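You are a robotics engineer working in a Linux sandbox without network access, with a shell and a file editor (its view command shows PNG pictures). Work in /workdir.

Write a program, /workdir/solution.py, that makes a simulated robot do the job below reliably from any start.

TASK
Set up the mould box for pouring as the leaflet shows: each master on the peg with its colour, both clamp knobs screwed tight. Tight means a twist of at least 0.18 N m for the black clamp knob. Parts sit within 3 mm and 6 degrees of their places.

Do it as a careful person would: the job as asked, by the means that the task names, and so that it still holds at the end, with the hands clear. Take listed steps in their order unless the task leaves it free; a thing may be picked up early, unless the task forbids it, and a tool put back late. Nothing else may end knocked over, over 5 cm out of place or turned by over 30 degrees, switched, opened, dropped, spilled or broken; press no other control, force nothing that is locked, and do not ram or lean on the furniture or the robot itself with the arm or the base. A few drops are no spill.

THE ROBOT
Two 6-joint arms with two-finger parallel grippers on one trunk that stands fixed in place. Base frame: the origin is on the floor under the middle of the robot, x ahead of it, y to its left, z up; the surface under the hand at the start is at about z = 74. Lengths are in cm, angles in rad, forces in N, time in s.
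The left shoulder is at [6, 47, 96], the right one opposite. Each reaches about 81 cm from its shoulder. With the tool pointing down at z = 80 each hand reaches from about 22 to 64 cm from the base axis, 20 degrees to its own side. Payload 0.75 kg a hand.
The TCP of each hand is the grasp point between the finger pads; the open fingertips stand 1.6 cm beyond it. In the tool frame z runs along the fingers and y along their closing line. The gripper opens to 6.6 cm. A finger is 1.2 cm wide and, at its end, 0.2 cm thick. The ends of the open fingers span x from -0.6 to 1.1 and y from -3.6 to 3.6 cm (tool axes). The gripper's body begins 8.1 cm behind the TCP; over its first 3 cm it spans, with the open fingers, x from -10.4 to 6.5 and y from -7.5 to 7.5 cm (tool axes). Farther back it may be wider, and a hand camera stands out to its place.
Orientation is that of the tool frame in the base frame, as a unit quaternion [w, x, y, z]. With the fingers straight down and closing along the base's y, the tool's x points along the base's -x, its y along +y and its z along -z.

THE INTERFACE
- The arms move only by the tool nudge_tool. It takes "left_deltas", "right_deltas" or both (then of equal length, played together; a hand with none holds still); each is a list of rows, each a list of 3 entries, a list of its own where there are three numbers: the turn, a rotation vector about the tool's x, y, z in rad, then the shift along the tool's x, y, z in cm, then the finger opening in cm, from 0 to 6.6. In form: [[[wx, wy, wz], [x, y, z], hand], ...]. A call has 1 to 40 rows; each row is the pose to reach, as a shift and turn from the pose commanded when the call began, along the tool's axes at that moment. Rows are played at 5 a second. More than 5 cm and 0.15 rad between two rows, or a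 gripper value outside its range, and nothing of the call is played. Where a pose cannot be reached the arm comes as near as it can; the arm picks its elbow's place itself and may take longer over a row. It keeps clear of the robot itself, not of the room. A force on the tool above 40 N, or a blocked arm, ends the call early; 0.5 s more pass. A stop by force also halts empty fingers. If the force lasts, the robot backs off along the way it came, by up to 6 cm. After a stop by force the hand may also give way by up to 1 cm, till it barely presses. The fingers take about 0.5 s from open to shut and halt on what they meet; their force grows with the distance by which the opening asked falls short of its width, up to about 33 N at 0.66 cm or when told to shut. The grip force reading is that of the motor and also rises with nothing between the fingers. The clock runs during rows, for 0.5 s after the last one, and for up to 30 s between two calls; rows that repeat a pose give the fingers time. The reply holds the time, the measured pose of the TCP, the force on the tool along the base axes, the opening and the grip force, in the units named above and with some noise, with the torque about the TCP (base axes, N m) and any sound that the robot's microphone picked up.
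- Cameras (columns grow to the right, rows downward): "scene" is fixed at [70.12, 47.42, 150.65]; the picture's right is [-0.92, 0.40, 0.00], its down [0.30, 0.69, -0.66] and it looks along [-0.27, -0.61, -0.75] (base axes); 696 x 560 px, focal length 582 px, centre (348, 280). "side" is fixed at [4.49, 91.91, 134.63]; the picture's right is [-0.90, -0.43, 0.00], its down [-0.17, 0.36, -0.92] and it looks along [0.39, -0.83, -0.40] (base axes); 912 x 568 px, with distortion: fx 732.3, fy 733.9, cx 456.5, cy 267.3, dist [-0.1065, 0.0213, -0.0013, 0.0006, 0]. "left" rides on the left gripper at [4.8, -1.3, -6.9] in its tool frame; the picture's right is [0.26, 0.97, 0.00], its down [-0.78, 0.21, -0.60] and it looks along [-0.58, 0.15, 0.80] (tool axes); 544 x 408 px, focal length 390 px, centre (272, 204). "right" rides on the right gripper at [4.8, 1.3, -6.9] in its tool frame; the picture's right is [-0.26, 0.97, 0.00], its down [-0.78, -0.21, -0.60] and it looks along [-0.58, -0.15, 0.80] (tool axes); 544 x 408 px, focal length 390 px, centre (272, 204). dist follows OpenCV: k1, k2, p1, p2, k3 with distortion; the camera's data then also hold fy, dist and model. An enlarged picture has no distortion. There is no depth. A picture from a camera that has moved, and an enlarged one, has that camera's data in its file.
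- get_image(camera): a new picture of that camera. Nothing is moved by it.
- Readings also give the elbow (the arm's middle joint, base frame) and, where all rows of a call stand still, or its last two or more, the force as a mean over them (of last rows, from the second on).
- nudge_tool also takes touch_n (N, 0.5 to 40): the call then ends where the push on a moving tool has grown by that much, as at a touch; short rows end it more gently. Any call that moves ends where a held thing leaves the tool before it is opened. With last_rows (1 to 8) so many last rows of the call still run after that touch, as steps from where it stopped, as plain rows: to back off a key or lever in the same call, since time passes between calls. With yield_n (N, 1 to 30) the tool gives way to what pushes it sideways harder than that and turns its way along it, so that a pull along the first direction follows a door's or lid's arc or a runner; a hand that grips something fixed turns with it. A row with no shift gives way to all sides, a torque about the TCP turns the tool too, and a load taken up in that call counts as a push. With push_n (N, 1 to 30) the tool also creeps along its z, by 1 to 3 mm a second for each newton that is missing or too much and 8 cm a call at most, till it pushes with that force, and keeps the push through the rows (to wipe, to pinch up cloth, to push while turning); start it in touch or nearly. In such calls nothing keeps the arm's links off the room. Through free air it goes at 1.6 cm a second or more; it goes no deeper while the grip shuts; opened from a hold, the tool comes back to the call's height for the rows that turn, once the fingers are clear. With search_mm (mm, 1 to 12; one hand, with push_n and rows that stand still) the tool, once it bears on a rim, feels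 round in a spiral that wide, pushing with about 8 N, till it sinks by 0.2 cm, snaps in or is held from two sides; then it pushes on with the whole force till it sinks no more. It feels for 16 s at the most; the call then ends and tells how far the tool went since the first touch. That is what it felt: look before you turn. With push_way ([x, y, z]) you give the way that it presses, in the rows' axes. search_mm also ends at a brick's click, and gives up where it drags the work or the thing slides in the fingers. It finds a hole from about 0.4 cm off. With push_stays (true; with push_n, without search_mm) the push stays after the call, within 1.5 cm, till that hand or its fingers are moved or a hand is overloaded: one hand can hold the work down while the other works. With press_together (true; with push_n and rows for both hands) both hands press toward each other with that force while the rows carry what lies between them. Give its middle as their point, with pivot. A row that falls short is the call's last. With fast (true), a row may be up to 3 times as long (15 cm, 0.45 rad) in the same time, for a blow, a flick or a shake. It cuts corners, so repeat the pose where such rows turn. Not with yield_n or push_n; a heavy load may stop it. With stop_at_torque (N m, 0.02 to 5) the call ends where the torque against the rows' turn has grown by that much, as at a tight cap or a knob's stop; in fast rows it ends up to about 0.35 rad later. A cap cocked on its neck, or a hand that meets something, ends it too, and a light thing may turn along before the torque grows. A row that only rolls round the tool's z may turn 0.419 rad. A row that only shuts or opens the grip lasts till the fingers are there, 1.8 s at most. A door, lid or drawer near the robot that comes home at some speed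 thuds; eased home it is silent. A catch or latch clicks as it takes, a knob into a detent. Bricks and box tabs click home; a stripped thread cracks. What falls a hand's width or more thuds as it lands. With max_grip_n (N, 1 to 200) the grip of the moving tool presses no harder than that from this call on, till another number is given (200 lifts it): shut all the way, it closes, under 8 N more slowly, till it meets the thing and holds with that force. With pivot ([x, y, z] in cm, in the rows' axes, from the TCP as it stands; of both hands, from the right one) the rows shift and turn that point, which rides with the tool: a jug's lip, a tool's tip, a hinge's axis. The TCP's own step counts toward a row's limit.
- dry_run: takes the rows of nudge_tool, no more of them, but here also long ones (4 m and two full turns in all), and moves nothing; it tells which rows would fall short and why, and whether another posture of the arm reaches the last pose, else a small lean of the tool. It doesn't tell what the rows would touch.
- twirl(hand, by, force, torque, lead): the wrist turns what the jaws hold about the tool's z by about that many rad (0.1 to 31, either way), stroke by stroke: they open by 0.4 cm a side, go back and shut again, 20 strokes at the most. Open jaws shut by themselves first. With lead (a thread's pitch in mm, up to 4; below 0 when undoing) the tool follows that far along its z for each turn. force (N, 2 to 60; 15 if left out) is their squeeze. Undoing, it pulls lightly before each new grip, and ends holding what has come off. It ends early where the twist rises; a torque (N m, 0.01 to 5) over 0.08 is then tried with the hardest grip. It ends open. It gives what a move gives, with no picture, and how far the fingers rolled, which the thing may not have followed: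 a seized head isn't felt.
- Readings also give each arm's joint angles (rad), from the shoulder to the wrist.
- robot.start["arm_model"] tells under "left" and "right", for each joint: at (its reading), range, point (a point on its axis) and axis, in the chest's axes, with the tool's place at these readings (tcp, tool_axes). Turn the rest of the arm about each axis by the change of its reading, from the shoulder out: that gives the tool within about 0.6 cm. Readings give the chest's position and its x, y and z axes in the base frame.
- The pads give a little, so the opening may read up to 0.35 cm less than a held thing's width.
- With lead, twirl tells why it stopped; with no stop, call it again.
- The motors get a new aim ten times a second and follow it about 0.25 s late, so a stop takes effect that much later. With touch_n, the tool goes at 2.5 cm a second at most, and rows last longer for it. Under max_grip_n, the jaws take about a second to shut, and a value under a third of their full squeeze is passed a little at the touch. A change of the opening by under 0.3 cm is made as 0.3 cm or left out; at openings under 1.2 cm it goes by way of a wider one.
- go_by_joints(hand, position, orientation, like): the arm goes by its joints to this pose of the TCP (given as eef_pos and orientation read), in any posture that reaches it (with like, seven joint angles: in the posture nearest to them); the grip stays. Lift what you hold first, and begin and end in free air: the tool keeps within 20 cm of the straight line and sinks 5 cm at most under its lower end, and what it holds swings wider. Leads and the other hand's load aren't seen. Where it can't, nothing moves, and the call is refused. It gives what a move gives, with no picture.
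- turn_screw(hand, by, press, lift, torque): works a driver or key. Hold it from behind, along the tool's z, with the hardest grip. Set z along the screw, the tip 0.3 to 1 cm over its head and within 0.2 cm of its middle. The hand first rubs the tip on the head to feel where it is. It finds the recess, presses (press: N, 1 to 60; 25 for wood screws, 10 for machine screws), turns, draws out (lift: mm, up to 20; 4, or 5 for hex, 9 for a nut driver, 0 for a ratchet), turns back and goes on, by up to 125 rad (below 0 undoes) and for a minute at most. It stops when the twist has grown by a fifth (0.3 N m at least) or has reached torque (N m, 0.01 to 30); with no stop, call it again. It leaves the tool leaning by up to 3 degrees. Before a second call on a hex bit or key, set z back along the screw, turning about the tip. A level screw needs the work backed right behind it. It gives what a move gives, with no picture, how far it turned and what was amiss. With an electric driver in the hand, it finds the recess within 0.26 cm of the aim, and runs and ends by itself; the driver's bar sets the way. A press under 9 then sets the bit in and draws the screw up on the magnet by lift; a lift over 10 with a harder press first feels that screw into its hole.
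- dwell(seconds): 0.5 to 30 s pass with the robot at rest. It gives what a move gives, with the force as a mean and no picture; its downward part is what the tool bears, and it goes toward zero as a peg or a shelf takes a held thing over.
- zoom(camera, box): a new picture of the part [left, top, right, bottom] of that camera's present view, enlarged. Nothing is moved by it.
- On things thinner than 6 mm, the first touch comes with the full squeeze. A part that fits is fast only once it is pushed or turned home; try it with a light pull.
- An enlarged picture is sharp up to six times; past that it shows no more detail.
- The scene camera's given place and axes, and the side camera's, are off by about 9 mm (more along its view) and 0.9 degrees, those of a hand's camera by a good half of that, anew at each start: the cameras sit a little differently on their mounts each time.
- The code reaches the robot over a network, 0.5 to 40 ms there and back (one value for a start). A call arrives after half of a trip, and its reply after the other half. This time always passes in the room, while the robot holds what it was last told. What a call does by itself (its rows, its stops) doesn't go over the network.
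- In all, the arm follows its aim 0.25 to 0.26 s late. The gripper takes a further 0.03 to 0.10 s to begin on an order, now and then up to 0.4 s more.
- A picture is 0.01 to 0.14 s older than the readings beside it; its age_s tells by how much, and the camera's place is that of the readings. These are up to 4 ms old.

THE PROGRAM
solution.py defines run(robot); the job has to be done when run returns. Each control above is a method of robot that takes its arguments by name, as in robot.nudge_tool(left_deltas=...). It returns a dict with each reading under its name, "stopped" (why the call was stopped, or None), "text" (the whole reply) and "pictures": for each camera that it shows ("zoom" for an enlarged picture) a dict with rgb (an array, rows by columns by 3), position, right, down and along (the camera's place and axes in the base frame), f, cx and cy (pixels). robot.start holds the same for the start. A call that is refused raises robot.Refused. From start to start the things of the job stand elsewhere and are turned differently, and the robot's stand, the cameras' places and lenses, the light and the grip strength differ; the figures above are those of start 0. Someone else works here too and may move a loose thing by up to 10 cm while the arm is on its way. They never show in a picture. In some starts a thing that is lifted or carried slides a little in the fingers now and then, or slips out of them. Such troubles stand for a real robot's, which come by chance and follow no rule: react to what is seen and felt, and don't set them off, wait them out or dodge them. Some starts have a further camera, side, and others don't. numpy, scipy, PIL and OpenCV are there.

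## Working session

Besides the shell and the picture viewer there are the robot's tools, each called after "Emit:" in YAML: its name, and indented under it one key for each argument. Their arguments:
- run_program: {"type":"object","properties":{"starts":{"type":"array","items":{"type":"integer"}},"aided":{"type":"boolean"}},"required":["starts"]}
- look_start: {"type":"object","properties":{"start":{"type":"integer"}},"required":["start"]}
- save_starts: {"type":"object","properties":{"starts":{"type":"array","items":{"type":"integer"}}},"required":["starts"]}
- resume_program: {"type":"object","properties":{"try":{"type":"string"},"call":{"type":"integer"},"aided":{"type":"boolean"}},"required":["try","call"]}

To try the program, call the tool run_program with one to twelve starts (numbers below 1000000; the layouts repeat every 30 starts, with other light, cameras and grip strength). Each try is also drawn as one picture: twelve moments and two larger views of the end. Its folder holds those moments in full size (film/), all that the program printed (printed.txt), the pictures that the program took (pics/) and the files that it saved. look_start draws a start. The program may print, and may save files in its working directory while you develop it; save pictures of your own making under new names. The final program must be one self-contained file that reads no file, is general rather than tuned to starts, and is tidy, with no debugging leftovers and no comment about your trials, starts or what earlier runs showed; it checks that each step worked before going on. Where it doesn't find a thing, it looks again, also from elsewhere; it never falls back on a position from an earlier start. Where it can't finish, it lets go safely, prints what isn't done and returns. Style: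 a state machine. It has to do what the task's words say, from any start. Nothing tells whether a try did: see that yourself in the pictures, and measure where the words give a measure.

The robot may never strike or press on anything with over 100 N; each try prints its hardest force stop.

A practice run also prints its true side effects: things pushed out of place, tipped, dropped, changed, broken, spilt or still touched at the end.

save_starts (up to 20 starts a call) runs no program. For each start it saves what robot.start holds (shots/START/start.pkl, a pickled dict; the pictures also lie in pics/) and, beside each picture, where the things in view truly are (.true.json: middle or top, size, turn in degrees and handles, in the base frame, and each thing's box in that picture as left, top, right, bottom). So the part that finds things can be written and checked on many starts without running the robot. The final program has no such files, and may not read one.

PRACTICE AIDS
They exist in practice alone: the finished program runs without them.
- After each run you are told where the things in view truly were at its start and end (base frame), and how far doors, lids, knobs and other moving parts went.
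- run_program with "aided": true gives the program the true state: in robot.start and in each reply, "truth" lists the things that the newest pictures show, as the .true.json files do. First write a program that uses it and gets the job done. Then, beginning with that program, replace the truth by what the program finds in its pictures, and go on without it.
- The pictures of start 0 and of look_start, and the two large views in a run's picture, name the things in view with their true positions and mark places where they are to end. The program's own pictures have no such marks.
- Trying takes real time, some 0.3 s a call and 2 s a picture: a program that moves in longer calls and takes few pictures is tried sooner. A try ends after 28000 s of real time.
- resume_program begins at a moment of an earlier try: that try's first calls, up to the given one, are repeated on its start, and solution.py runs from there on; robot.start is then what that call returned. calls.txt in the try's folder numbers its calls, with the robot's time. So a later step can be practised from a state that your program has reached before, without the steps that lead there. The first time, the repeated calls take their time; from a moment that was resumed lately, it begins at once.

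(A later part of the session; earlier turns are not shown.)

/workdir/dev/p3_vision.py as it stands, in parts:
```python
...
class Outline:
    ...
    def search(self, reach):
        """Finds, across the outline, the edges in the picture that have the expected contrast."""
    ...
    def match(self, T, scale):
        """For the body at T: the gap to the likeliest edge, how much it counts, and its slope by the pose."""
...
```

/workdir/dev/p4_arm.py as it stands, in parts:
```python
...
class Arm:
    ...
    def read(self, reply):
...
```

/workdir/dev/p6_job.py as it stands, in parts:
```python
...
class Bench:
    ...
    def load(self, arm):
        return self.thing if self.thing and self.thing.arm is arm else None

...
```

```bash
cd /workdir && cat l la v; W=200 ./l 037_start73 2>/dev/null | cut -c1-200 | grep -v "convincing\|learn\|FOUND" | head -120
```

```text
#!/bin/bash
# l RUN [from-time [to-time]] [grep -v pattern]
cat /workdir/runs/$1*/log.txt | awk -v a=${2:-0} -v b=${3:-99999} '$1>=a && $1<=b' | sed 's/  */ /g;s/\[ /[/g;s/ \]/]/g;s/np.float64//g;s/array//g' | grep -v "${4:-^$}" | cut -c1-${W:-200}
#!/bin/bash
# la RUN PATTERN before after [grep -v]
t=$(grep "$2" /workdir/runs/$1*/log.txt | sed -n ${N:-1}p | awk '{print int($1)}')
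W=${W:-165} /workdir/l $1 $((t-$3)) $((t+$4)) "${5:-trim\|convincing\|[0-9] base \|near base}"
#!/bin/bash
# v RUN cols width numbers...
cd /workdir; rm -f pics/a.png; r=$1; c=$2; w=$3; shift 3; f=""
for n in "$@"; do f="$f $(ls runs/$r*/v$(printf %03d $((10#$n)))*.jpg)"; done
python3 dev/mont.py $c $w $f
 0.0 == prepare call 0 cpu 1 v1
 2.6 mount left [-0.16 0.05 -0.04 0. -0. 0.] 0.945 0.941
 7.7 mount right [0.62 0.33 0.07 -0. 0.01 -0.01] 1.0 1.0
 7.7 == find_base call 4 cpu 5 v1
 12.7 search base [48.22 -3.36 75.28 3.77 -4.06 155.6] 0.988 309 [0.96 0.]
 12.7 == bring_base call 6 cpu 9 v2
 12.7 drag right [48.22 -3.36 155.76] 16.336 tip [5.9 3.68 2.6] -1.0 by [-18.22 0. 0.]
 19.6 base 0.994 427 [-0.16 -0.21 -0.27 3.24 1.94 0.44]
 23.0 handle width 1.89 [-0.03 -0.1 -0.54 -0. 0.73 0.02]
 26.7 dragged [1.68 -1.34 -1.25 -1.43 -0.01 -1.99] [6.6, 2.6, -1.0]
 28.4 STOPPED nudge_tool stopped in row 4 (right hand): the force on the tool passed its limit at 40 N (the readings are from after the stop); the commanded pose is now the measured one
 28.4 SETBACK stopped in row 4 (right hand): the force on the tool passed its limit at 40 N (the readings are from after the stop); the commanded pose is now the measured one
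 28.4 == recover call 13 cpu 10 v3
 34.8 == bring_base call 17 cpu 10 v3
 34.8 drag left [30.76 -5.37 157.44] 4.84 tip [5.9 -3.68 2.6] -1.0 by [-0.76 7.37 0.]
 39.9 base 0.99 395 [1.08 -0.21 -0.04 -0.56 -1.32 -18.51]
 45.7 handle width 1.89 [-0.27 0.28 -0.9 0.91 0.24 -0.29]
 47.4 dragged [-0.75 -0.22 -1.1 0.51 0.83 -0.08] [2.8, -8.0, -0.4]
 54.1 base 0.989 495 [0.89 -0.4 -0.01 -0.19 -0.3 3.44]
 54.1 == bring_base call 29 cpu 14 v5
 54.1 == resume call 29 cpu 14 v5
 54.1 == calibrate call 29 cpu 14 v5
 56.7 base 0.953 435 [-0.07 0.01 0. -0.28 0.11 -0.01]
 60.9 base 0.913 450 [0. 0.18 -0.05 -0.19 0.09 0.02]
 64.7 base 0.971 465 [0.01 -0.04 -0.07 -0.46 -0.78 0.21]
 73.8 base 0.991 423 [-0.17 -0.09 0.07 0.17 0.12 -0.8]
 78.2 base 0.955 516 [0.11 0.01 0.12 0.23 -0.48 0.16]
 82.0 base 0.977 413 [-0.04 0.32 0.16 0.36 0.4 0.16]
 82.0 zero [([-0.52, -0.32, 0.15, 0.81, 1.25, 0.47]), ([1.16, 0.09, -0.05, -3.66, 0.47, -2.32])] [30.93 2.17 75.4 0. 0. 143.46] [31.1 2.2 75.4 0. 0. 144.]
 82.0 == survey call 43 cpu 16 v11
 110.5 == next_step call 54 cpu 38 v16
 110.5 == pick call 54 cpu 38 v16
 110.5 plan grey master left tip [0. 0. 0.6] way [0. 0. -1.] lean 0.0 52.362
 122.7 see grey master 1.0 64 [-0.03 0.05 0.07 0.08 0.06 -0.]
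 124.8 see close grey master 0.642 106 [-0.04 0. -0.07 -0.1 0.09 -0.]
 128.4 at grasp [-0.06 -0.02 0.11 -0.16 -0.08 0.18] width 2.28
 130.9 == carry call 64 cpu 40 v18
 130.9 seat [-3.42 0. 0. 0. 0. 120.] 0.0
 130.9 watch [1.51 0.92 0.95 0.94 1.45 1.32 1.28 1.51 1.35 1.12]
 140.3 base 0.909 409 [0.21 0.35 0.07 0.37 -0.21 0.25]
 140.3 == insert call 68 cpu 41 v19
 142.1 STOPPED nudge_tool stopped in row 5 (left hand): the held thing left the tool; the commanded pose is now the measured one
 142.1 SETBACK stopped in row 5 (left hand): the held thing left the tool; the commanded pose is now the measured one
 142.1 == recover call 69 cpu 41 v19
 153.8 == bring_base call 74 cpu 41 v19
 153.8 == resume call 74 cpu 41 v19
 153.8 == revisit call 74 cpu 41 v19
 153.8 watch [0.94 0.79 0.88 0.83 0.87 0.78 0.92 0.86 1. 0.91]
 162.2 == check call 76 cpu 42 v19
 162.2 base 0.923 573 [0.29 0.16 0.09 0.45 -0.37 -0.29]
 162.2 near base 0.96 315 [-0.3 -0.06 -0.05 -0.53 0.3 0.16] [0.04 0.04 0.18]
 162.2 measure grey master [0.67 0.09] [-0. 0. -0.11 -0.01 -0.01 0.] [0. -0. -0.03]
 162.2 slid? [1. 0.16] [-0.35 -0.03 0.53 -1.46 -1.18 0.]
 162.2 slid? [1. 0.12] [-0.35 -0.04 0.45 -1.48 -1.22 0.]
 162.2 CHECK grey master False [0. 0. 0. 0. 0. 0.] [0. 0.] true [4.25 3.5 -0.9 0. 0. -36.]
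 162.2 SETBACK the grey master is not to be seen in its place
 162.2 == recover call 79 cpu 45 v22
 173.9 == bring_base call 81 cpu 45 v22
 173.9 == resume call 81 cpu 45 v22
 173.9 == revisit call 81 cpu 45 v22
 173.9 watch [1.11 1.1 1.25 1.14 1.19 1.2 1.24 1.07 1.77 1.24]
 182.7 == check call 83 cpu 46 v22
 182.7 base 0.969 602 [0.03 -0.13 -0.22 0.27 -0.16 -0.08]
 182.7 near base 0.947 346 [0.03 0.1 0.1 -0.41 0.15 0.07] [0.03 0.04 0.18]
 182.7 measure grey master [0.62 0.12] [-0.01 0.03 0.03 0. -0. 0.] [-0. 0. 0.01]
 182.7 slid? [1. 0.15] [-0.05 -0.13 0.02 -10.07 1.43 -0.]
 182.7 slid? [1. 0.16] [-0.1 0.03 -0.07 -3.09 1.13 -0.09]
 182.7 slid? [1. 0.21] [-0.11 0.33 -0.23 3.1 0.3 -0.11]
 182.7 CHECK grey master False [0. 0. 0. 0. 0. 0.] [0. 0.] true [4.25 3.5 -0.9 0. 0. -36.]
 182.7 SETBACK the grey master is not to be seen in its place
 182.7 == recover call 86 cpu 51 v25
 196.4 == bring_base call 88 cpu 51 v25
 196.4 == resume call 88 cpu 51 v25
 196.4 == revisit call 88 cpu 51 v25
 196.4 watch [1.19 1.07 1.11 1.18 1.28 1. 1.21 1.3 1.41]
 204.9 == check call 90 cpu 52 v25
 204.9 base 0.979 576 [0.06 -0.03 -0.09 0.5 -0.09 -0.13]
 204.9 near base 0.955 318 [-0.12 0.06 0.18 -0.4 0.14 0.18] [0.04 0.04 0.18]
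 204.9 measure grey master [0.7 0.15] [-0.04 -0.01 -0.02 -0.01 0.01 0.] [-0. -0. -0.01]
 204.9 slid? [0.97 0.3] [-0.22 -0.15 -0.22 -0.03 0. -0.]
 204.9 slid? [1. 0.17] [-0.27 -0.1 0.12 -0.94 -0.51 0.]
 204.9 CHECK grey master False [0. 0. 0. 0. 0. 0.] [0. 0.] true [4.25 3.5 -0.9 0. 0. -36.]
 204.9 SETBACK the grey master is not to be seen in its place
 204.9 == recover call 93 cpu 56 v28
 217.1 == bring_base call 95 cpu 56 v28
 217.1 == resume call 95 cpu 56 v28
 217.1 == survey call 95 cpu 56 v28
 281.1 == next_step call 129 cpu 79 v44
 281.1 SETBACK the grey master is not to be seen
 281.1 == recover call 129 cpu 79 v44
 285.9 == bring_base call 131 cpu 79 v44
 285.9 == resume call 131 cpu 79 v44
 285.9 == survey call 131 cpu 79 v44
 377.4 == next_step call 174 cpu 119 v65
 377.4 SETBACK the grey master is not to be seen
 377.4 == recover call 174 cpu 119 v65
 382.4 == bring_base call 176 cpu 119 v65
 382.4 == resume call 176 cpu 119 v65
 382.4 == survey call 176 cpu 119 v65
 428.8 == next_step call 193 cpu 144 v73
 428.8 == pick call 193 cpu 144 v73
 428.8 SETBACK no grasp on the grey master
 428.8 == recover call 193 cpu 148 v73
 436.2 == bring_base call 194 cpu 148 v73
 436.2 == resume call 194 cpu 148 v73
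 436.2 == survey call 194 cpu 148 v73
 501.8 == next_step call 228 cpu 169 v89
 501.8 SETBACK the grey master is not to be seen
 501.8 == recover call 228 cpu 169 v89
 506.9 == bring_base call 230 cpu 169 v89
 506.9 == resume call 230 cpu 169 v89
 506.9 == survey call 230 cpu 169 v89
 593.1 == next_step call 273 cpu 204 v110
 593.1 SETBACK the grey master is not to be seen
 593.1 == recover call 273 cpu 204 v110
 598.1 == bring_base call 275 cpu 204 v110
 598.1 == resume call 275 cpu 204 v110
 598.1 == survey call 275 cpu 204 v110
 686.1 == next_step call 318 cpu 242 v131
 686.1 SETBACK the grey master is not to be seen
```

View /workdir/runs/037_start73/film.png

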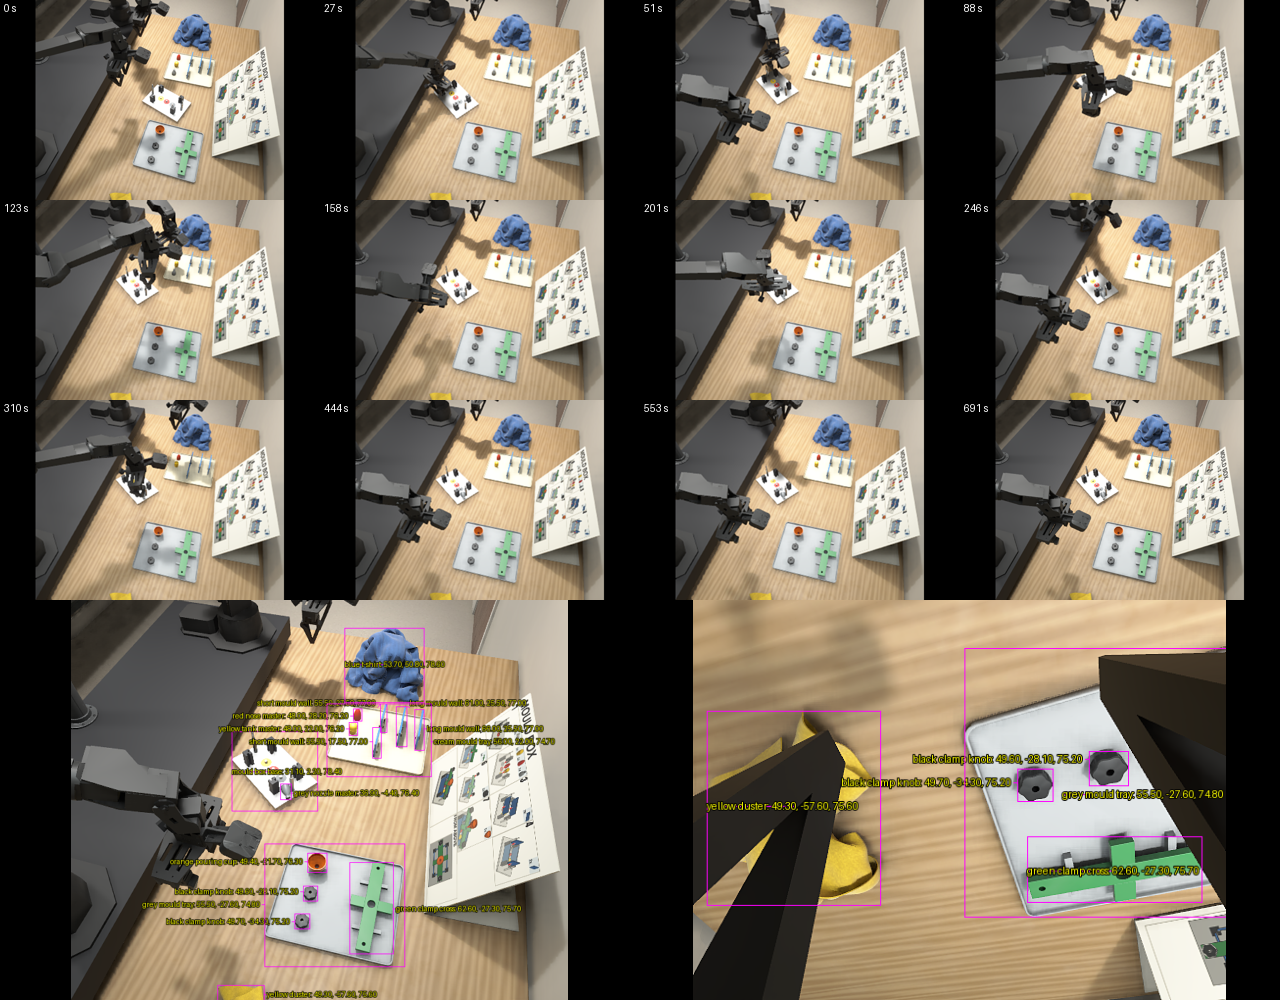

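```bash
cd /workdir && for d in $(ls -d runs/0[23]*); do [ -f $d/log.txt ] || continue; awk -v d=$d '/== /{s=$3} /plan /{k=$3" "$4} /STOPPED.*left the tool/{o=o" | "$1" "s" "(s=="bring_base"?"":k)} END{print substr(d,6), "end", $1, o}' $d/log.txt; done | awk '$3>300' | cut -c1-170; ls runs | wc -l; df -h /workdir | tail -1
```

```text
021_start2 end 446.9 
022_start2 end 550.3 
023_start2 end 531.0 
025_start40 end 1190.8  | 507.3 screw knob right
025_start41 end 996.6 
025_start42 end 775.0  | 24.5 bring_base  | 55.2 bring_base 
025_start43 end 794.0  | 23.9 bring_base 
027_start40 end 582.7 
027_start41 end 573.4 
027_start51 end 585.6  | 26.4 bring_base  | 57.4 bring_base 
028_start40 end 439.1 
028_start41 end 469.7  | 28.1 bring_base 
030_start44 end 743.1 
030_start45 end 412.5  | 21.3 bring_base  | 45.8 bring_base  | 77.1 bring_base 
030_start46 end 1007.0  | 28.6 bring_base 
030_start47 end 673.0 
033_start45 end 1067.2  | 20.9 bring_base  | 58.1 bring_base 
033_start46 end 1127.5  | 23.0 bring_base 
033_start60 end 1125.0 
033_start61 end 966.1  | 23.6 bring_base 
034_start62 end 1024.6 
034_start63 end 865.4  | 29.3 bring_base 
034_start64 end 872.8 
034_start65 end 1960.7  | 33.3 bring_base  | 55.5 bring_base 
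034_start66 end 1237.8 
034_start67 end 1053.7  | 21.4 bring_base  | 58.3 bring_base 
034_start68 end 1322.5 
034_start69 end 1367.4  | 43.2 bring_base 
035_start63 end 1567.1  | 29.1 bring_base 
035_start64 end 1039.8 
035_start65 end 1192.9  | 34.3 bring_base  | 60.2 bring_base 
035_start66 end 1967.2  | 690.4 screw knob right | 756.6 screw knob right
035_start68 end 1082.7  | 30.6 bring_base 
035_start69 end 1338.4  | 43.6 bring_base  | 507.7 pick cross right
036_start63 end 996.1 
036_start65 end 1051.3  | 37.4 bring_base  | 60.0 bring_base 
036_start66 end 1144.5  | 29.1 bring_base 
036_start68 end 989.8  | 34.3 bring_base 
036_start69 end 1284.1  | 45.4 bring_base 
036_start70 end 1025.0 
037_start71 end 1005.8  | 33.2 bring_base 
037_start72 end 1023.5  | 29.1 bring_base  | 54.4 bring_base 
037_start73 end 690.9  | 142.1 insert grey master
037_start74 end 993.1 
037_start75 end 1036.0  | 26.7 bring_base 
037_start76 end 1067.7  | 26.7 bring_base 
86
/dev/vda        252G   15G   67G  19% /
```

```bash
cd /workdir && ./v 037_start73 3 420 18 19 20 22 23 72; cat runs/037_start73/calls.txt | sed -n '10,14p;66,72p' | cut -c1-260
```

```text
10 22.1 s nudge_tool
11 23.0 s nudge_tool
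12 26.7 s nudge_tool
13 28.4 s nudge_tool
14 29.1 s nudge_tool
66 136.3 s nudge_tool
67 140.3 s nudge_tool
68 140.3 s get_image
69 142.1 s nudge_tool
70 143.0 s nudge_tool
71 144.3 s nudge_tool
72 148.2 s nudge_tool
```

View /workdir/pics/a.png

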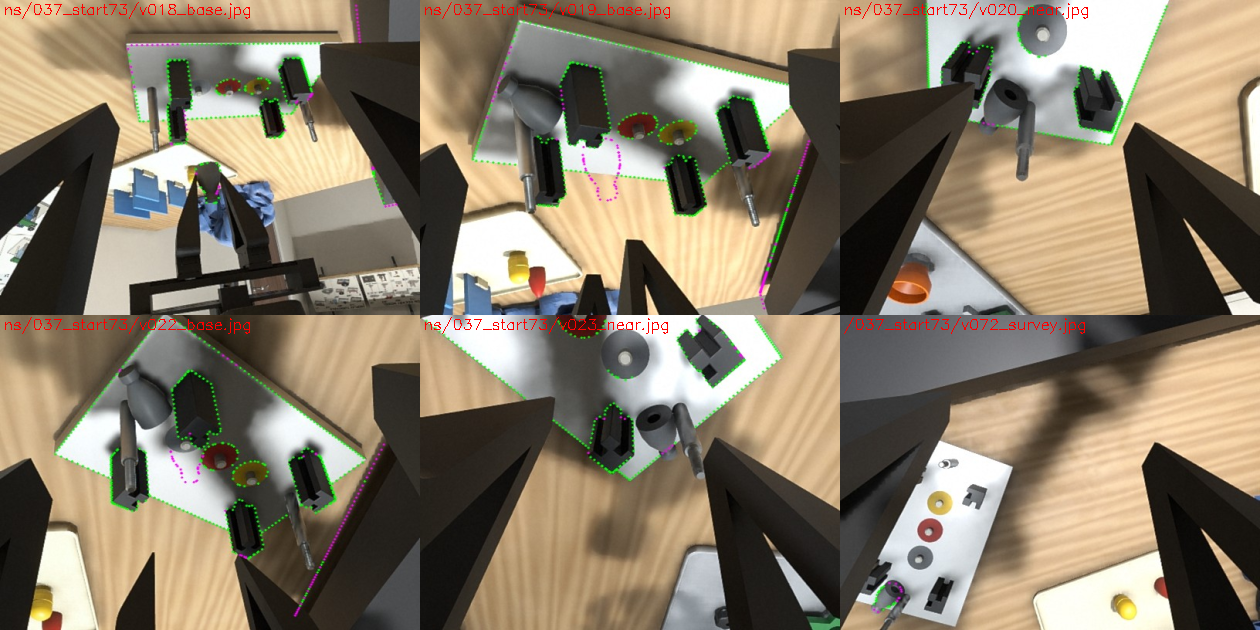

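```bash
cd /workdir && python3 - <<'E'
import pickle,cv2,numpy as np,glob
f=glob.glob('runs/037_start73/v018*.pkl')[0]
d=pickle.load(open(f,'rb')); im=d['rgb'][:,:,::-1]
j=cv2.imread(f[:-3]+'jpg')
a=[cv2.resize(x[180:330,200:350],None,fx=4,fy=4,interpolation=cv2.INTER_CUBIC) for x in (np.clip((im/255.)**0.6*255,0,255).astype(np.uint8),j)]
cv2.imwrite('pics/a.png',np.hstack(a))
E
ls runs/037_start73 | grep -v "^v[0-9]" | head; ls runs/037_start73/film; cat runs/037_start73/printed.txt | head -20
```

```text
calls.txt
film
film.png
log.txt
pics
printed.txt
solution.py
00_0s.png
01_27s.png
02_51s.png
03_88s.png
04_123s.png
05_158s.png
06_201s.png
07_246s.png
08_310s.png
09_444s.png
10_553s.png
11_691s.png
Setback: stopped in row 4 (right hand): the force on the tool passed its limit at 40 N (the readings are from after the stop); the commanded pose is now the measured one
Setback: stopped in row 5 (left hand): the held thing left the tool; the commanded pose is now the measured one
Setback: the grey master is not to be seen in its place
Setback: the grey master is not to be seen in its place
Setback: the grey master is not to be seen in its place
Setback: the grey master is not to be seen
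Setback: the grey master is not to be seen
Setback: no grasp on the grey master
Setback: the grey master is not to be seen
Setback: the grey master is not to be seen
Setback: the grey master is not to be seen
Not done: grey master, yellow master, red master, long wall, long wall, short wall, short wall, cross, knob, knob, cup
```

View /workdir/pics/a.png

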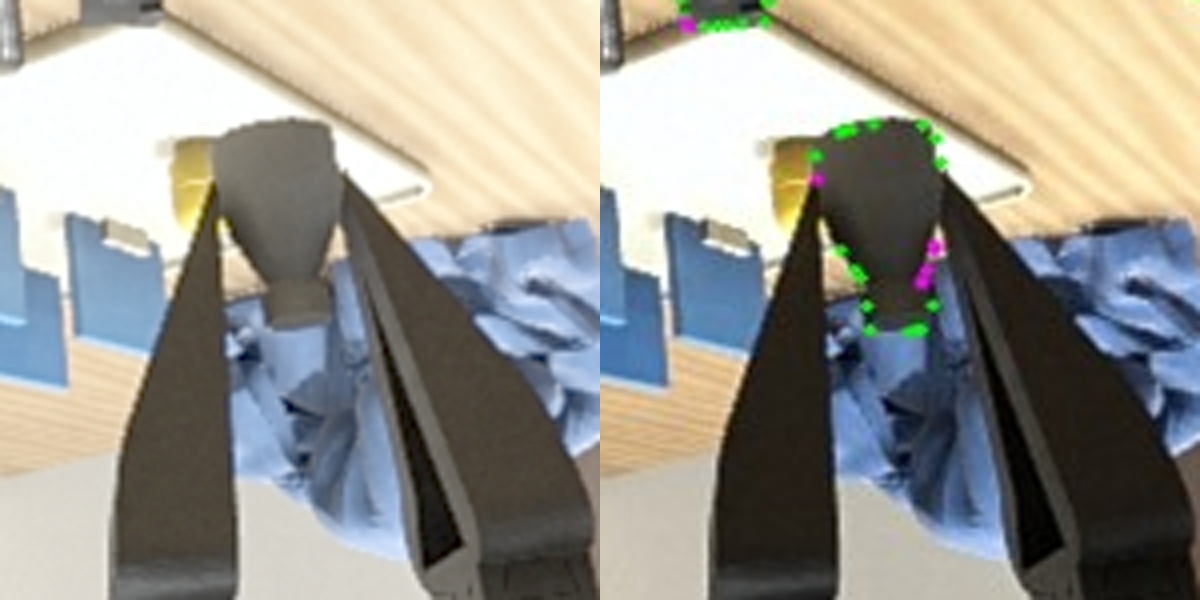

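```bash
cd /workdir && cat > dev/sl.py <<'E'
import glob,re,sys,numpy as np
for d in sorted(sum((glob.glob(f'runs/{p}*') for p in sys.argv[1:]),[])):
    try: L=open(d+'/log.txt').read().split('\n')
    except: continue
    out=[];first=False;drag=0;n=0
    for i,l in enumerate(L):
        if 'at grasp' in l: first=True
        if 'STOPPED' in l and 'left the tool' in l: drag+=1
        m=re.match(r'\s*([\d.]+) measure (.*?) \[(.*?)\] \[(.*?)\]',l)
        if m:
            v=np.array(m[4].split(),float)
            j=i+1; s=np.mean(np.array(m[3].split(),float)) if m[3].strip() else 0
            while 'slid?' in L[j]:
                mm=re.search(r'\[(.*?)\] \[(.*?)\]',L[j]); ss=np.mean(np.array(mm[1].split(),float)) if mm[1].strip() else 0
                if ss>s+0.06: v=np.array(mm[2].split(),float); s=ss
                j+=1
            if first:
                n+=1
                if abs(v[2])>0.42 or np.hypot(*v[:2])>0.6 or np.hypot(*v[3:5])>5: out.append(f'{m[2]} z{v[2]:+.1f} xy{np.hypot(*v[:2]):.1f} t{np.hypot(*v[3:5]):.0f}')
            first=False
    print(d[5:],n,'left',drag,'|',' | '.join(out))
E
python3 dev/sl.py 033 034 035 036 037
```

```text
033_start45 11 left 2 | 
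033_start46 11 left 1 | 
033_start60 11 left 0 | 
033_start61 11 left 1 | short wall z+0.4 xy0.6 t1
034_start62 11 left 0 | long wall z+0.0 xy1.3 t1
034_start63 8 left 1 | 
034_start64 6 left 0 | long wall z+0.5 xy0.6 t9
034_start65 10 left 2 | short wall z+0.5 xy0.3 t1
034_start66 10 left 0 | 
034_start67 11 left 2 | short wall z+0.5 xy0.1 t0
034_start68 11 left 0 | short wall z+1.0 xy0.6 t0
034_start69 11 left 1 | long wall z-0.6 xy0.1 t1 | cup z+0.5 xy0.4 t0
035_start63 11 left 1 | long wall z-0.7 xy0.1 t1 | cup z+0.5 xy0.2 t0
035_start64 11 left 0 | knob z+0.2 xy0.0 t6 | cup z+0.5 xy0.3 t0
035_start65 11 left 2 | 
035_start66 10 left 2 | long wall z+0.6 xy0.1 t1 | knob z+0.0 xy0.6 t1
035_start68 7 left 1 | 
035_start69 11 left 2 | 
036_start63 11 left 0 | 
036_start65 11 left 2 | 
036_start66 11 left 1 | 
036_start68 11 left 1 | 
036_start69 11 left 1 | cup z+0.5 xy0.2 t2
036_start70 11 left 0 | 
037_start71 11 left 1 | 
037_start72 11 left 2 | cup z+0.4 xy0.3 t1
037_start73 1 left 1 | grey master z+0.5 xy0.4 t2
037_start74 11 left 0 | 
037_start75 11 left 1 | 
037_start76 11 left 1 | 
```

```bash
cd /workdir && sed -n '58,67p' runs/037_start73/calls.txt | tr '\n' ';'; cat > solution.py <<'E'
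import numpy as np
def run(robot):
    def rep(tag, r):
        g = robot.get_image(camera='left')
        t = [t for t in g['truth'] if 'grey nozzle' in t['name']]
        p = np.array(g['left_eef_pos'])
        print(tag, round(g['time'],1), 'w', g['left_gripper_width'], 'F', g['left_gripper_force'], np.round(np.array(t[0]['centre']) - p, 2) if t else None, (r.get('stopped') or '')[:60])
    rep('start', {})
    for k in range(16):
        s = 1 if k % 2 else -1
        rows = [[[0,0,0],[0,0,s*0.8*i],0] for i in range(1,7)]
        r = robot.nudge_tool(left_deltas=rows)
        rep(k, r)
        if r.get('stopped'): break
E
```

```text
58 124.8 s nudge_tool;59 124.9 s get_image;60 126.3 s nudge_tool;61 127.5 s nudge_tool;62 128.4 s nudge_tool;63 129.7 s nudge_tool;64 130.9 s nudge_tool;65 135.4 s nudge_tool;66 136.3 s nudge_tool;67 140.3 s nudge_tool;
```

Emit:
resume_program:
  try: "037_start73"
  call: 64
  aided: true

```text
start 73: the program crashed; ended at 131 s after 1 calls; force stops 1, the hardest at 40 N; side effects: mb bell is still touched; picture: runs/038_start73/film.png
truly, at the start (base frame, cm): mould box base middle [48.8, -4.1, 78.4], turned 160.0 degrees; grey nozzle master middle [48.0, 15.8, 76.1], turned -90.0 degrees; red nose master middle [48.0, 28.2, 76.2], turned -90.0 degrees; yellow tank master middle [48.0, 22.0, 76.2], turned -90.0 degrees; long mould wall middle [66.0, 25.5, 77.0], turned -90.0 degrees; short mould wall middle [55.5, 27.5, 77.0], turned -90.0 degrees; long mould wall middle [61.0, 25.5, 77.0], turned -90.0 degrees; short mould wall middle [55.5, 17.5, 77.0], turned -90.0 degrees; green clamp cross middle [62.8, -27.1, 75.7], turned -91.0 degrees; orange pouring cup middle [49.9, -20.9, 76.3],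 turned -91.0 degrees; black clamp knob middle [49.7, -27.7, 75.2], turned -91.0 degrees; black clamp knob middle [49.6, -33.9, 75.2], turned -91.0 degrees; grey mould tray middle [55.8, -27.0, 74.8], turned -91.0 degrees; cream mould tray middle [56.0, 22.0, 74.7], turned -90.0 degrees
truly, at the end (base frame, cm): mould box base middle [31.1, 2.2, 78.4], turned 144.0 degrees; grey nozzle master middle [47.6, 16.0, 81.7], turned -90.0 degrees; red nose master middle [48.0, 28.2, 76.2], turned -90.0 degrees; yellow tank master middle [48.0, 22.0, 76.2], turned -90.0 degrees; long mould wall middle [66.0, 25.5, 77.0], turned -90.0 degrees; short mould wall middle [55.5, 27.5, 77.0], turned -90.0 degrees; long mould wall middle [61.0, 25.5, 77.0], turned -90.0 degrees; short mould wall middle [55.5, 17.5, 77.0], turned -90.0 degrees; green clamp cross middle [62.6, -27.3, 75.7], turned -89.0 degrees; orange pouring cup middle [49.4, -21.7, 76.3], turned -88.0 degrees; black clamp knob middle [49.6, -28.1, 75.2], turned -89.0 degrees; black clamp knob middle [49.7, -34.3, 75.2], turned -89.0 degrees; cream mould tray middle [56.0, 22.0, 74.7], turned -90.0 degrees; grey mould tray middle [55.5, -27.6, 74.8], turned -88.0 degrees; blue t-shirt middle [53.7, 50.8, 78.6], its own corners (two of the hem, then the upper outer ends) [[54.3, 53.5, 78.6], [44.5, 49.6, 74.1], [52.2, 53.3, 74.1], [60.3, 39.2, 74.1]], the middle of its top edge [52.7, 47.7, 74.7], 12% lying open; mould leaflet middle [81.8, -4.2, 87.3], turned -86.0 degrees
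Traceback (most recent call last):
  File "solution.py", line 8, in run
    rep('start', {})
    ~~~^^^^^^^^^^^^^
  File "solution.py", line 6, in rep
    p = np.array(g['left_eef_pos'])
                 ~^^^^^^^^^^^^^^^^
KeyError: 'left_eef_pos'
```

```bash
cd /workdir && cat > solution.py <<'E'
import numpy as np
def run(robot):
    def rep(tag, r):
        g = robot.get_image(camera='left')
        t = [t for t in g['truth'] if 'grey nozzle' in t['name']]
        p = np.array(r['left_eef_pos'])
        print(tag, round(r['time'],1), 'w', r['left_gripper_width'], 'F', r['left_gripper_force'], np.round(np.array(t[0]['centre']) - p, 2) if t else None, (r.get('stopped') or '')[:60])
    rep('start', robot.start)
    for k in range(14):
        s = 1 if k % 2 else -1
        rows = [[[0,0,0],[0,0,s*0.8*i],0] for i in range(1,7)]
        r = robot.nudge_tool(left_deltas=rows)
        rep(k, r)
        if r.get('stopped'): break
E
```

```text
(no output)
```

Emit:
resume_program:
  try: "037_start73"
  call: 64
  aided: true

```text
start 73: the program ran to its end; ended at 155 s after 29 calls; force stops 0; side effects: mb bell is still touched; mb bell does not stay where it was left; picture: runs/039_start73/film.png
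truly, at the start (base frame, cm): mould box base middle [48.8, -4.1, 78.4], turned 160.0 degrees; grey nozzle master middle [48.0, 15.8, 76.1], turned -90.0 degrees; red nose master middle [48.0, 28.2, 76.2], turned -90.0 degrees; yellow tank master middle [48.0, 22.0, 76.2], turned -90.0 degrees; long mould wall middle [66.0, 25.5, 77.0], turned -90.0 degrees; short mould wall middle [55.5, 27.5, 77.0], turned -90.0 degrees; long mould wall middle [61.0, 25.5, 77.0], turned -90.0 degrees; short mould wall middle [55.5, 17.5, 77.0], turned -90.0 degrees; green clamp cross middle [62.8, -27.1, 75.7], turned -91.0 degrees; orange pouring cup middle [49.9, -20.9, 76.3], turned -91.0 degrees; black clamp knob middle [49.7, -27.7, 75.2], turned -91.0 degrees; black clamp knob middle [49.6, -33.9, 75.2], turned -91.0 degrees; grey mould tray middle [55.8, -27.0, 74.8], turned -91.0 degrees; cream mould tray middle [56.0, 22.0, 74.7], turned -90.0 degrees
truly, at the end (base frame, cm): mould box base middle [31.1, 2.2, 78.4], turned 144.0 degrees; grey nozzle master middle [48.3, 15.6, 83.9], turned -90.0 degrees; red nose master middle [48.0, 28.2, 76.2], turned -90.0 degrees; yellow tank master middle [48.0, 22.0, 76.2], turned -90.0 degrees; long mould wall middle [66.0, 25.5, 77.0], turned -90.0 degrees; short mould wall middle [55.5, 27.5, 77.0], turned -90.0 degrees; long mould wall middle [61.0, 25.5, 77.0], turned -90.0 degrees; short mould wall middle [55.5, 17.5, 77.0], turned -90.0 degrees; green clamp cross middle [62.6, -27.3, 75.7], turned -89.0 degrees; orange pouring cup middle [49.4, -21.7, 76.3], turned -88.0 degrees; black clamp knob middle [49.6, -28.1, 75.2], turned -89.0 degrees; black clamp knob middle [49.7, -34.3, 75.2], turned -89.0 degrees; cream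 mould tray middle [56.0, 22.0, 74.7], turned -90.0 degrees; grey mould tray middle [55.5, -27.6, 74.8], turned -88.0 degrees; blue t-shirt middle [53.7, 50.8, 78.6], its own corners (two of the hem, then the upper outer ends) [[54.3, 53.5, 78.6], [44.5, 49.6, 74.1], [52.2, 53.3, 74.1], [60.3, 39.2, 74.1]], the middle of its top edge [52.7, 47.7, 74.7], 12% lying open; mould leaflet middle [81.8, -4.2, 87.3], turned -86.0 degrees
start 130.9 w 2.28 F 24.8 [-0.04  0.37 -0.61] 
0 132.6 w 2.28 F 24.8 [-0.11  0.4  -0.67] 
1 134.4 w 2.28 F 25.0 [-0.05  0.39 -0.67] 
2 136.1 w 2.28 F 24.7 [-0.1   0.33 -0.67] 
3 137.8 w 2.28 F 24.7 [-0.09  0.4  -0.6 ] 
4 139.6 w 2.28 F 25.0 [-0.06  0.42 -0.65] 
5 141.3 w 2.28 F 25.0 [-0.1   0.34 -0.61] 
6 143.1 w 2.28 F 24.6 [-0.06  0.34 -0.63] 
7 144.8 w 2.28 F 25.1 [-0.05  0.38 -0.66] 
8 146.6 w 2.28 F 25.2 [-0.14  0.39 -0.64] 
9 148.3 w 2.28 F 24.9 [-0.09  0.43 -0.64] 
10 150.0 w 2.28 F 24.7 [-0.04  0.45 -0.67] 
11 151.8 w 2.28 F 24.8 [-0.05  0.38 -0.63] 
12 153.6 w 2.28 F 25.1 [-0.05  0.35 -0.54] 
13 155.4 w 2.28 F 25.3 [-0.11  0.43 -0.65]
```

```bash
cd /workdir && cat > solution.py <<'E'
import numpy as np
def run(robot):
    def rep(tag, r):
        g = robot.get_image(camera='right')
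        t = [t for t in g['truth'] if 'grey nozzle' in t['name']]
        p = np.array(r['left_eef_pos'])
        print(tag, round(r['time'],1), 'w', r['left_gripper_width'], 'F', r['left_gripper_force'], p, np.round(np.array(t[0]['centre']) - p, 2) if t else None, t[0]['size'] if t else '', r['left_force'], (r.get('stopped') or '')[:60])
    rep('start', robot.start)
    for k in range(8):
        rows = [[[0,0,0],[0,0,1.0],0]]
        r = robot.nudge_tool(left_deltas=rows)
        rep(k, r)
        if r.get('stopped'): break
E
```

```text
(no output)
```

Emit:
resume_program:
  try: "037_start73"
  call: 67
  aided: true

```text
start 73: the program ran to its end; ended at 146 s after 17 calls; force stops 0; side effects: mb bell is still touched; picture: runs/040_start73/film.png
truly, at the start (base frame, cm): mould box base middle [48.8, -4.1, 78.4], turned 160.0 degrees; grey nozzle master middle [48.0, 15.8, 76.1], turned -90.0 degrees; red nose master middle [48.0, 28.2, 76.2], turned -90.0 degrees; yellow tank master middle [48.0, 22.0, 76.2], turned -90.0 degrees; long mould wall middle [66.0, 25.5, 77.0], turned -90.0 degrees; short mould wall middle [55.5, 27.5, 77.0], turned -90.0 degrees; long mould wall middle [61.0, 25.5, 77.0], turned -90.0 degrees; short mould wall middle [55.5, 17.5, 77.0], turned -90.0 degrees; green clamp cross middle [62.8, -27.1, 75.7], turned -91.0 degrees; orange pouring cup middle [49.9, -20.9, 76.3], turned -91.0 degrees; black clamp knob middle [49.7, -27.7, 75.2], turned -91.0 degrees; black clamp knob middle [49.6, -33.9, 75.2], turned -91.0 degrees; grey mould tray middle [55.8, -27.0, 74.8], turned -91.0 degrees; cream mould tray middle [56.0, 22.0, 74.7], turned -90.0 degrees
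truly, at the end (base frame, cm): mould box base middle [31.1, 2.2, 78.4], turned 144.0 degrees; grey nozzle master middle [34.1, -0.4, 78.5], turned 174.0 degrees; red nose master middle [48.0, 28.2, 76.2], turned -90.0 degrees; yellow tank master middle [48.0, 22.0, 76.2], turned -90.0 degrees; long mould wall middle [66.0, 25.5, 77.0], turned -90.0 degrees; short mould wall middle [55.5, 27.5, 77.0], turned -90.0 degrees; long mould wall middle [61.0, 25.5, 77.0], turned -90.0 degrees; short mould wall middle [55.5, 17.5, 77.0], turned -90.0 degrees; green clamp cross middle [62.6, -27.3, 75.7], turned -89.0 degrees; orange pouring cup middle [49.4, -21.7, 76.3], turned -88.0 degrees; black clamp knob middle [49.6, -28.1, 75.2], turned -89.0 degrees; black clamp knob middle [49.7, -34.3, 75.2], turned -89.0 degrees; cream mould tray middle [56.0, 22.0, 74.7], turned -90.0 degrees; grey mould tray middle [55.5, -27.6, 74.8], turned -88.0 degrees
start 140.3 w 2.28 F 24.8 [33.77 -0.64 87.03] [ 0.23  0.54 -0.63] [2.4, 2.4, 3.5] [-3.3, 4.6, -0.3] 
0 141.0 w 2.28 F 25.1 [33.88 -0.8  86.32] [ 0.22  0.6  -0.62] [2.4, 2.4, 3.5] [0.2, 0.1, 1.5] 
1 141.8 w 2.28 F 24.8 [33.85 -0.74 85.28] [ 0.25  0.54 -0.68] [2.4, 2.4, 3.5] [-0.2, -0.4, 1.1] 
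2 142.5 w 2.28 F 25.2 [33.81 -0.75 84.29] [ 0.19  0.55 -0.59] [2.4, 2.4, 3.5] [0.2, 0.0, 1.0] 
3 143.2 w 2.28 F 25.3 [33.77 -0.8  83.25] [ 0.23  0.6  -0.65] [2.4, 2.4, 3.5] [-0.1, 0.9, 1.7] 
4 144.0 w 2.28 F 25.0 [33.81 -0.93 82.15] [ 0.29  0.63 -0.65] [2.4, 2.4, 3.5] [0.4, 0.0, 1.2] 
5 144.7 w 2.28 F 24.9 [33.82 -0.93 81.19] [ 0.28  0.53 -0.69] [2.4, 2.4, 3.5] [-0.4, 0.6, 1.6] 
6 145.5 w 2.28 F 25.5 [33.86 -1.02 80.33] [ 0.24  0.62 -0.63] [2.4, 2.4, 3.5] [0.0, -0.4, 1.2] 
7 146.2 w 2.28 F 24.6 [33.84 -0.97 79.11] [ 0.26  0.57 -0.61] [2.4, 2.4, 3.5] [-1.6, 2.0, 1.1]
```

```bash
cd /workdir && cat > solution.py <<'E'
import numpy as np, cv2
def run(robot):
    r = robot.start
    print(r['right_eef_pos'], r['right_orientation'], r['right_force'], r['right_joint angles'], r['right_gripper_width'], r['right_elbow'])
    a = robot.zoom(camera='scene', box=[150, 150, 400, 400])
    b = robot.get_image(camera='right')
    t = [t for t in a['truth'] if 'base' in t['name']]; print(t[0]['centre'], t[0]['yaw'], t[0]['size'], t[0]['foot_top_z'])
    ims = [cv2.resize(x, (640, 520)) for x in (a['pictures']['zoom']['rgb'], b['pictures']['right']['rgb'])]
    cv2.imwrite('mine.png', np.hstack(ims)[:, :, ::-1])
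E
```

```text
(no output)
```

Emit:
resume_program:
  try: "037_start73"
  call: 13
  aided: true

```text
start 73: the program ran to its end; ended at 28 s after 2 calls; force stops 1, the hardest at 40 N; side effects: mb base is still touched; picture: runs/041_start73/film.png
truly, at the start (base frame, cm): mould box base middle [48.8, -4.1, 78.4], turned 160.0 degrees; grey nozzle master middle [48.0, 15.8, 76.1], turned -90.0 degrees; red nose master middle [48.0, 28.2, 76.2], turned -90.0 degrees; yellow tank master middle [48.0, 22.0, 76.2], turned -90.0 degrees; long mould wall middle [66.0, 25.5, 77.0], turned -90.0 degrees; short mould wall middle [55.5, 27.5, 77.0], turned -90.0 degrees; long mould wall middle [61.0, 25.5, 77.0], turned -90.0 degrees; short mould wall middle [55.5, 17.5, 77.0], turned -90.0 degrees; green clamp cross middle [62.8, -27.1, 75.7], turned -91.0 degrees; orange pouring cup middle [49.9, -20.9, 76.3], turned -91.0 degrees; black clamp knob middle [49.7, -27.7, 75.2], turned -91.0 degrees; black clamp knob middle [49.6, -33.9, 75.2], turned -91.0 degrees; grey mould tray middle [55.8, -27.0, 74.8], turned -91.0 degrees; cream mould tray middle [56.0, 22.0, 74.7], turned -90.0 degrees
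truly, at the end (base frame, cm): mould box base middle [31.8, -4.7, 78.4], turned 140.0 degrees; grey nozzle master middle [48.0, 15.8, 76.1], turned -90.0 degrees; red nose master middle [48.0, 28.2, 76.2], turned -90.0 degrees; yellow tank master middle [48.0, 22.0, 76.2], turned -90.0 degrees; long mould wall middle [66.0, 25.5, 77.0], turned -90.0 degrees; short mould wall middle [55.5, 27.5, 77.0], turned -90.0 degrees; long mould wall middle [61.0, 25.5, 77.0], turned -90.0 degrees; short mould wall middle [55.5, 17.5, 77.0], turned -90.0 degrees; green clamp cross middle [62.6, -27.3, 75.7], turned -89.0 degrees; orange pouring cup middle [49.4, -21.7, 76.3], turned -88.0 degrees; black clamp knob middle [49.6, -28.1, 75.2], turned -89.0 degrees; black clamp knob middle [49.7, -34.3, 75.2], turned -89.0 degrees; blue t-shirt middle [53.7, 50.8, 78.6], its own corners (two of the hem, then the upper outer ends) [[54.3, 53.5, 78.6], [44.5, 49.6, 74.1], [52.2, 53.3, 74.1], [60.3, 39.2, 74.1]], the middle of its top edge [52.7, 47.7, 74.7], 12% lying open; cream mould tray middle [56.0, 22.0, 74.7], turned -90.0 degrees; grey mould tray middle [55.5, -27.6, 74.8], turned -88.0 degrees
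[24.27, -5.87, 78.76] [-0.016, -0.521, 0.853, 0.01] [-0.2, -1.1, 2.0] [1.138, 0.599, 0.0, 1.644, 0.042, 0.915, 0.012] 0.0 [15.2, -27.2, 117.39]
[31.8, -4.7, 78.4] 140.0 [20.6, 13.2, 8.8] [74.0, 82.8]
```

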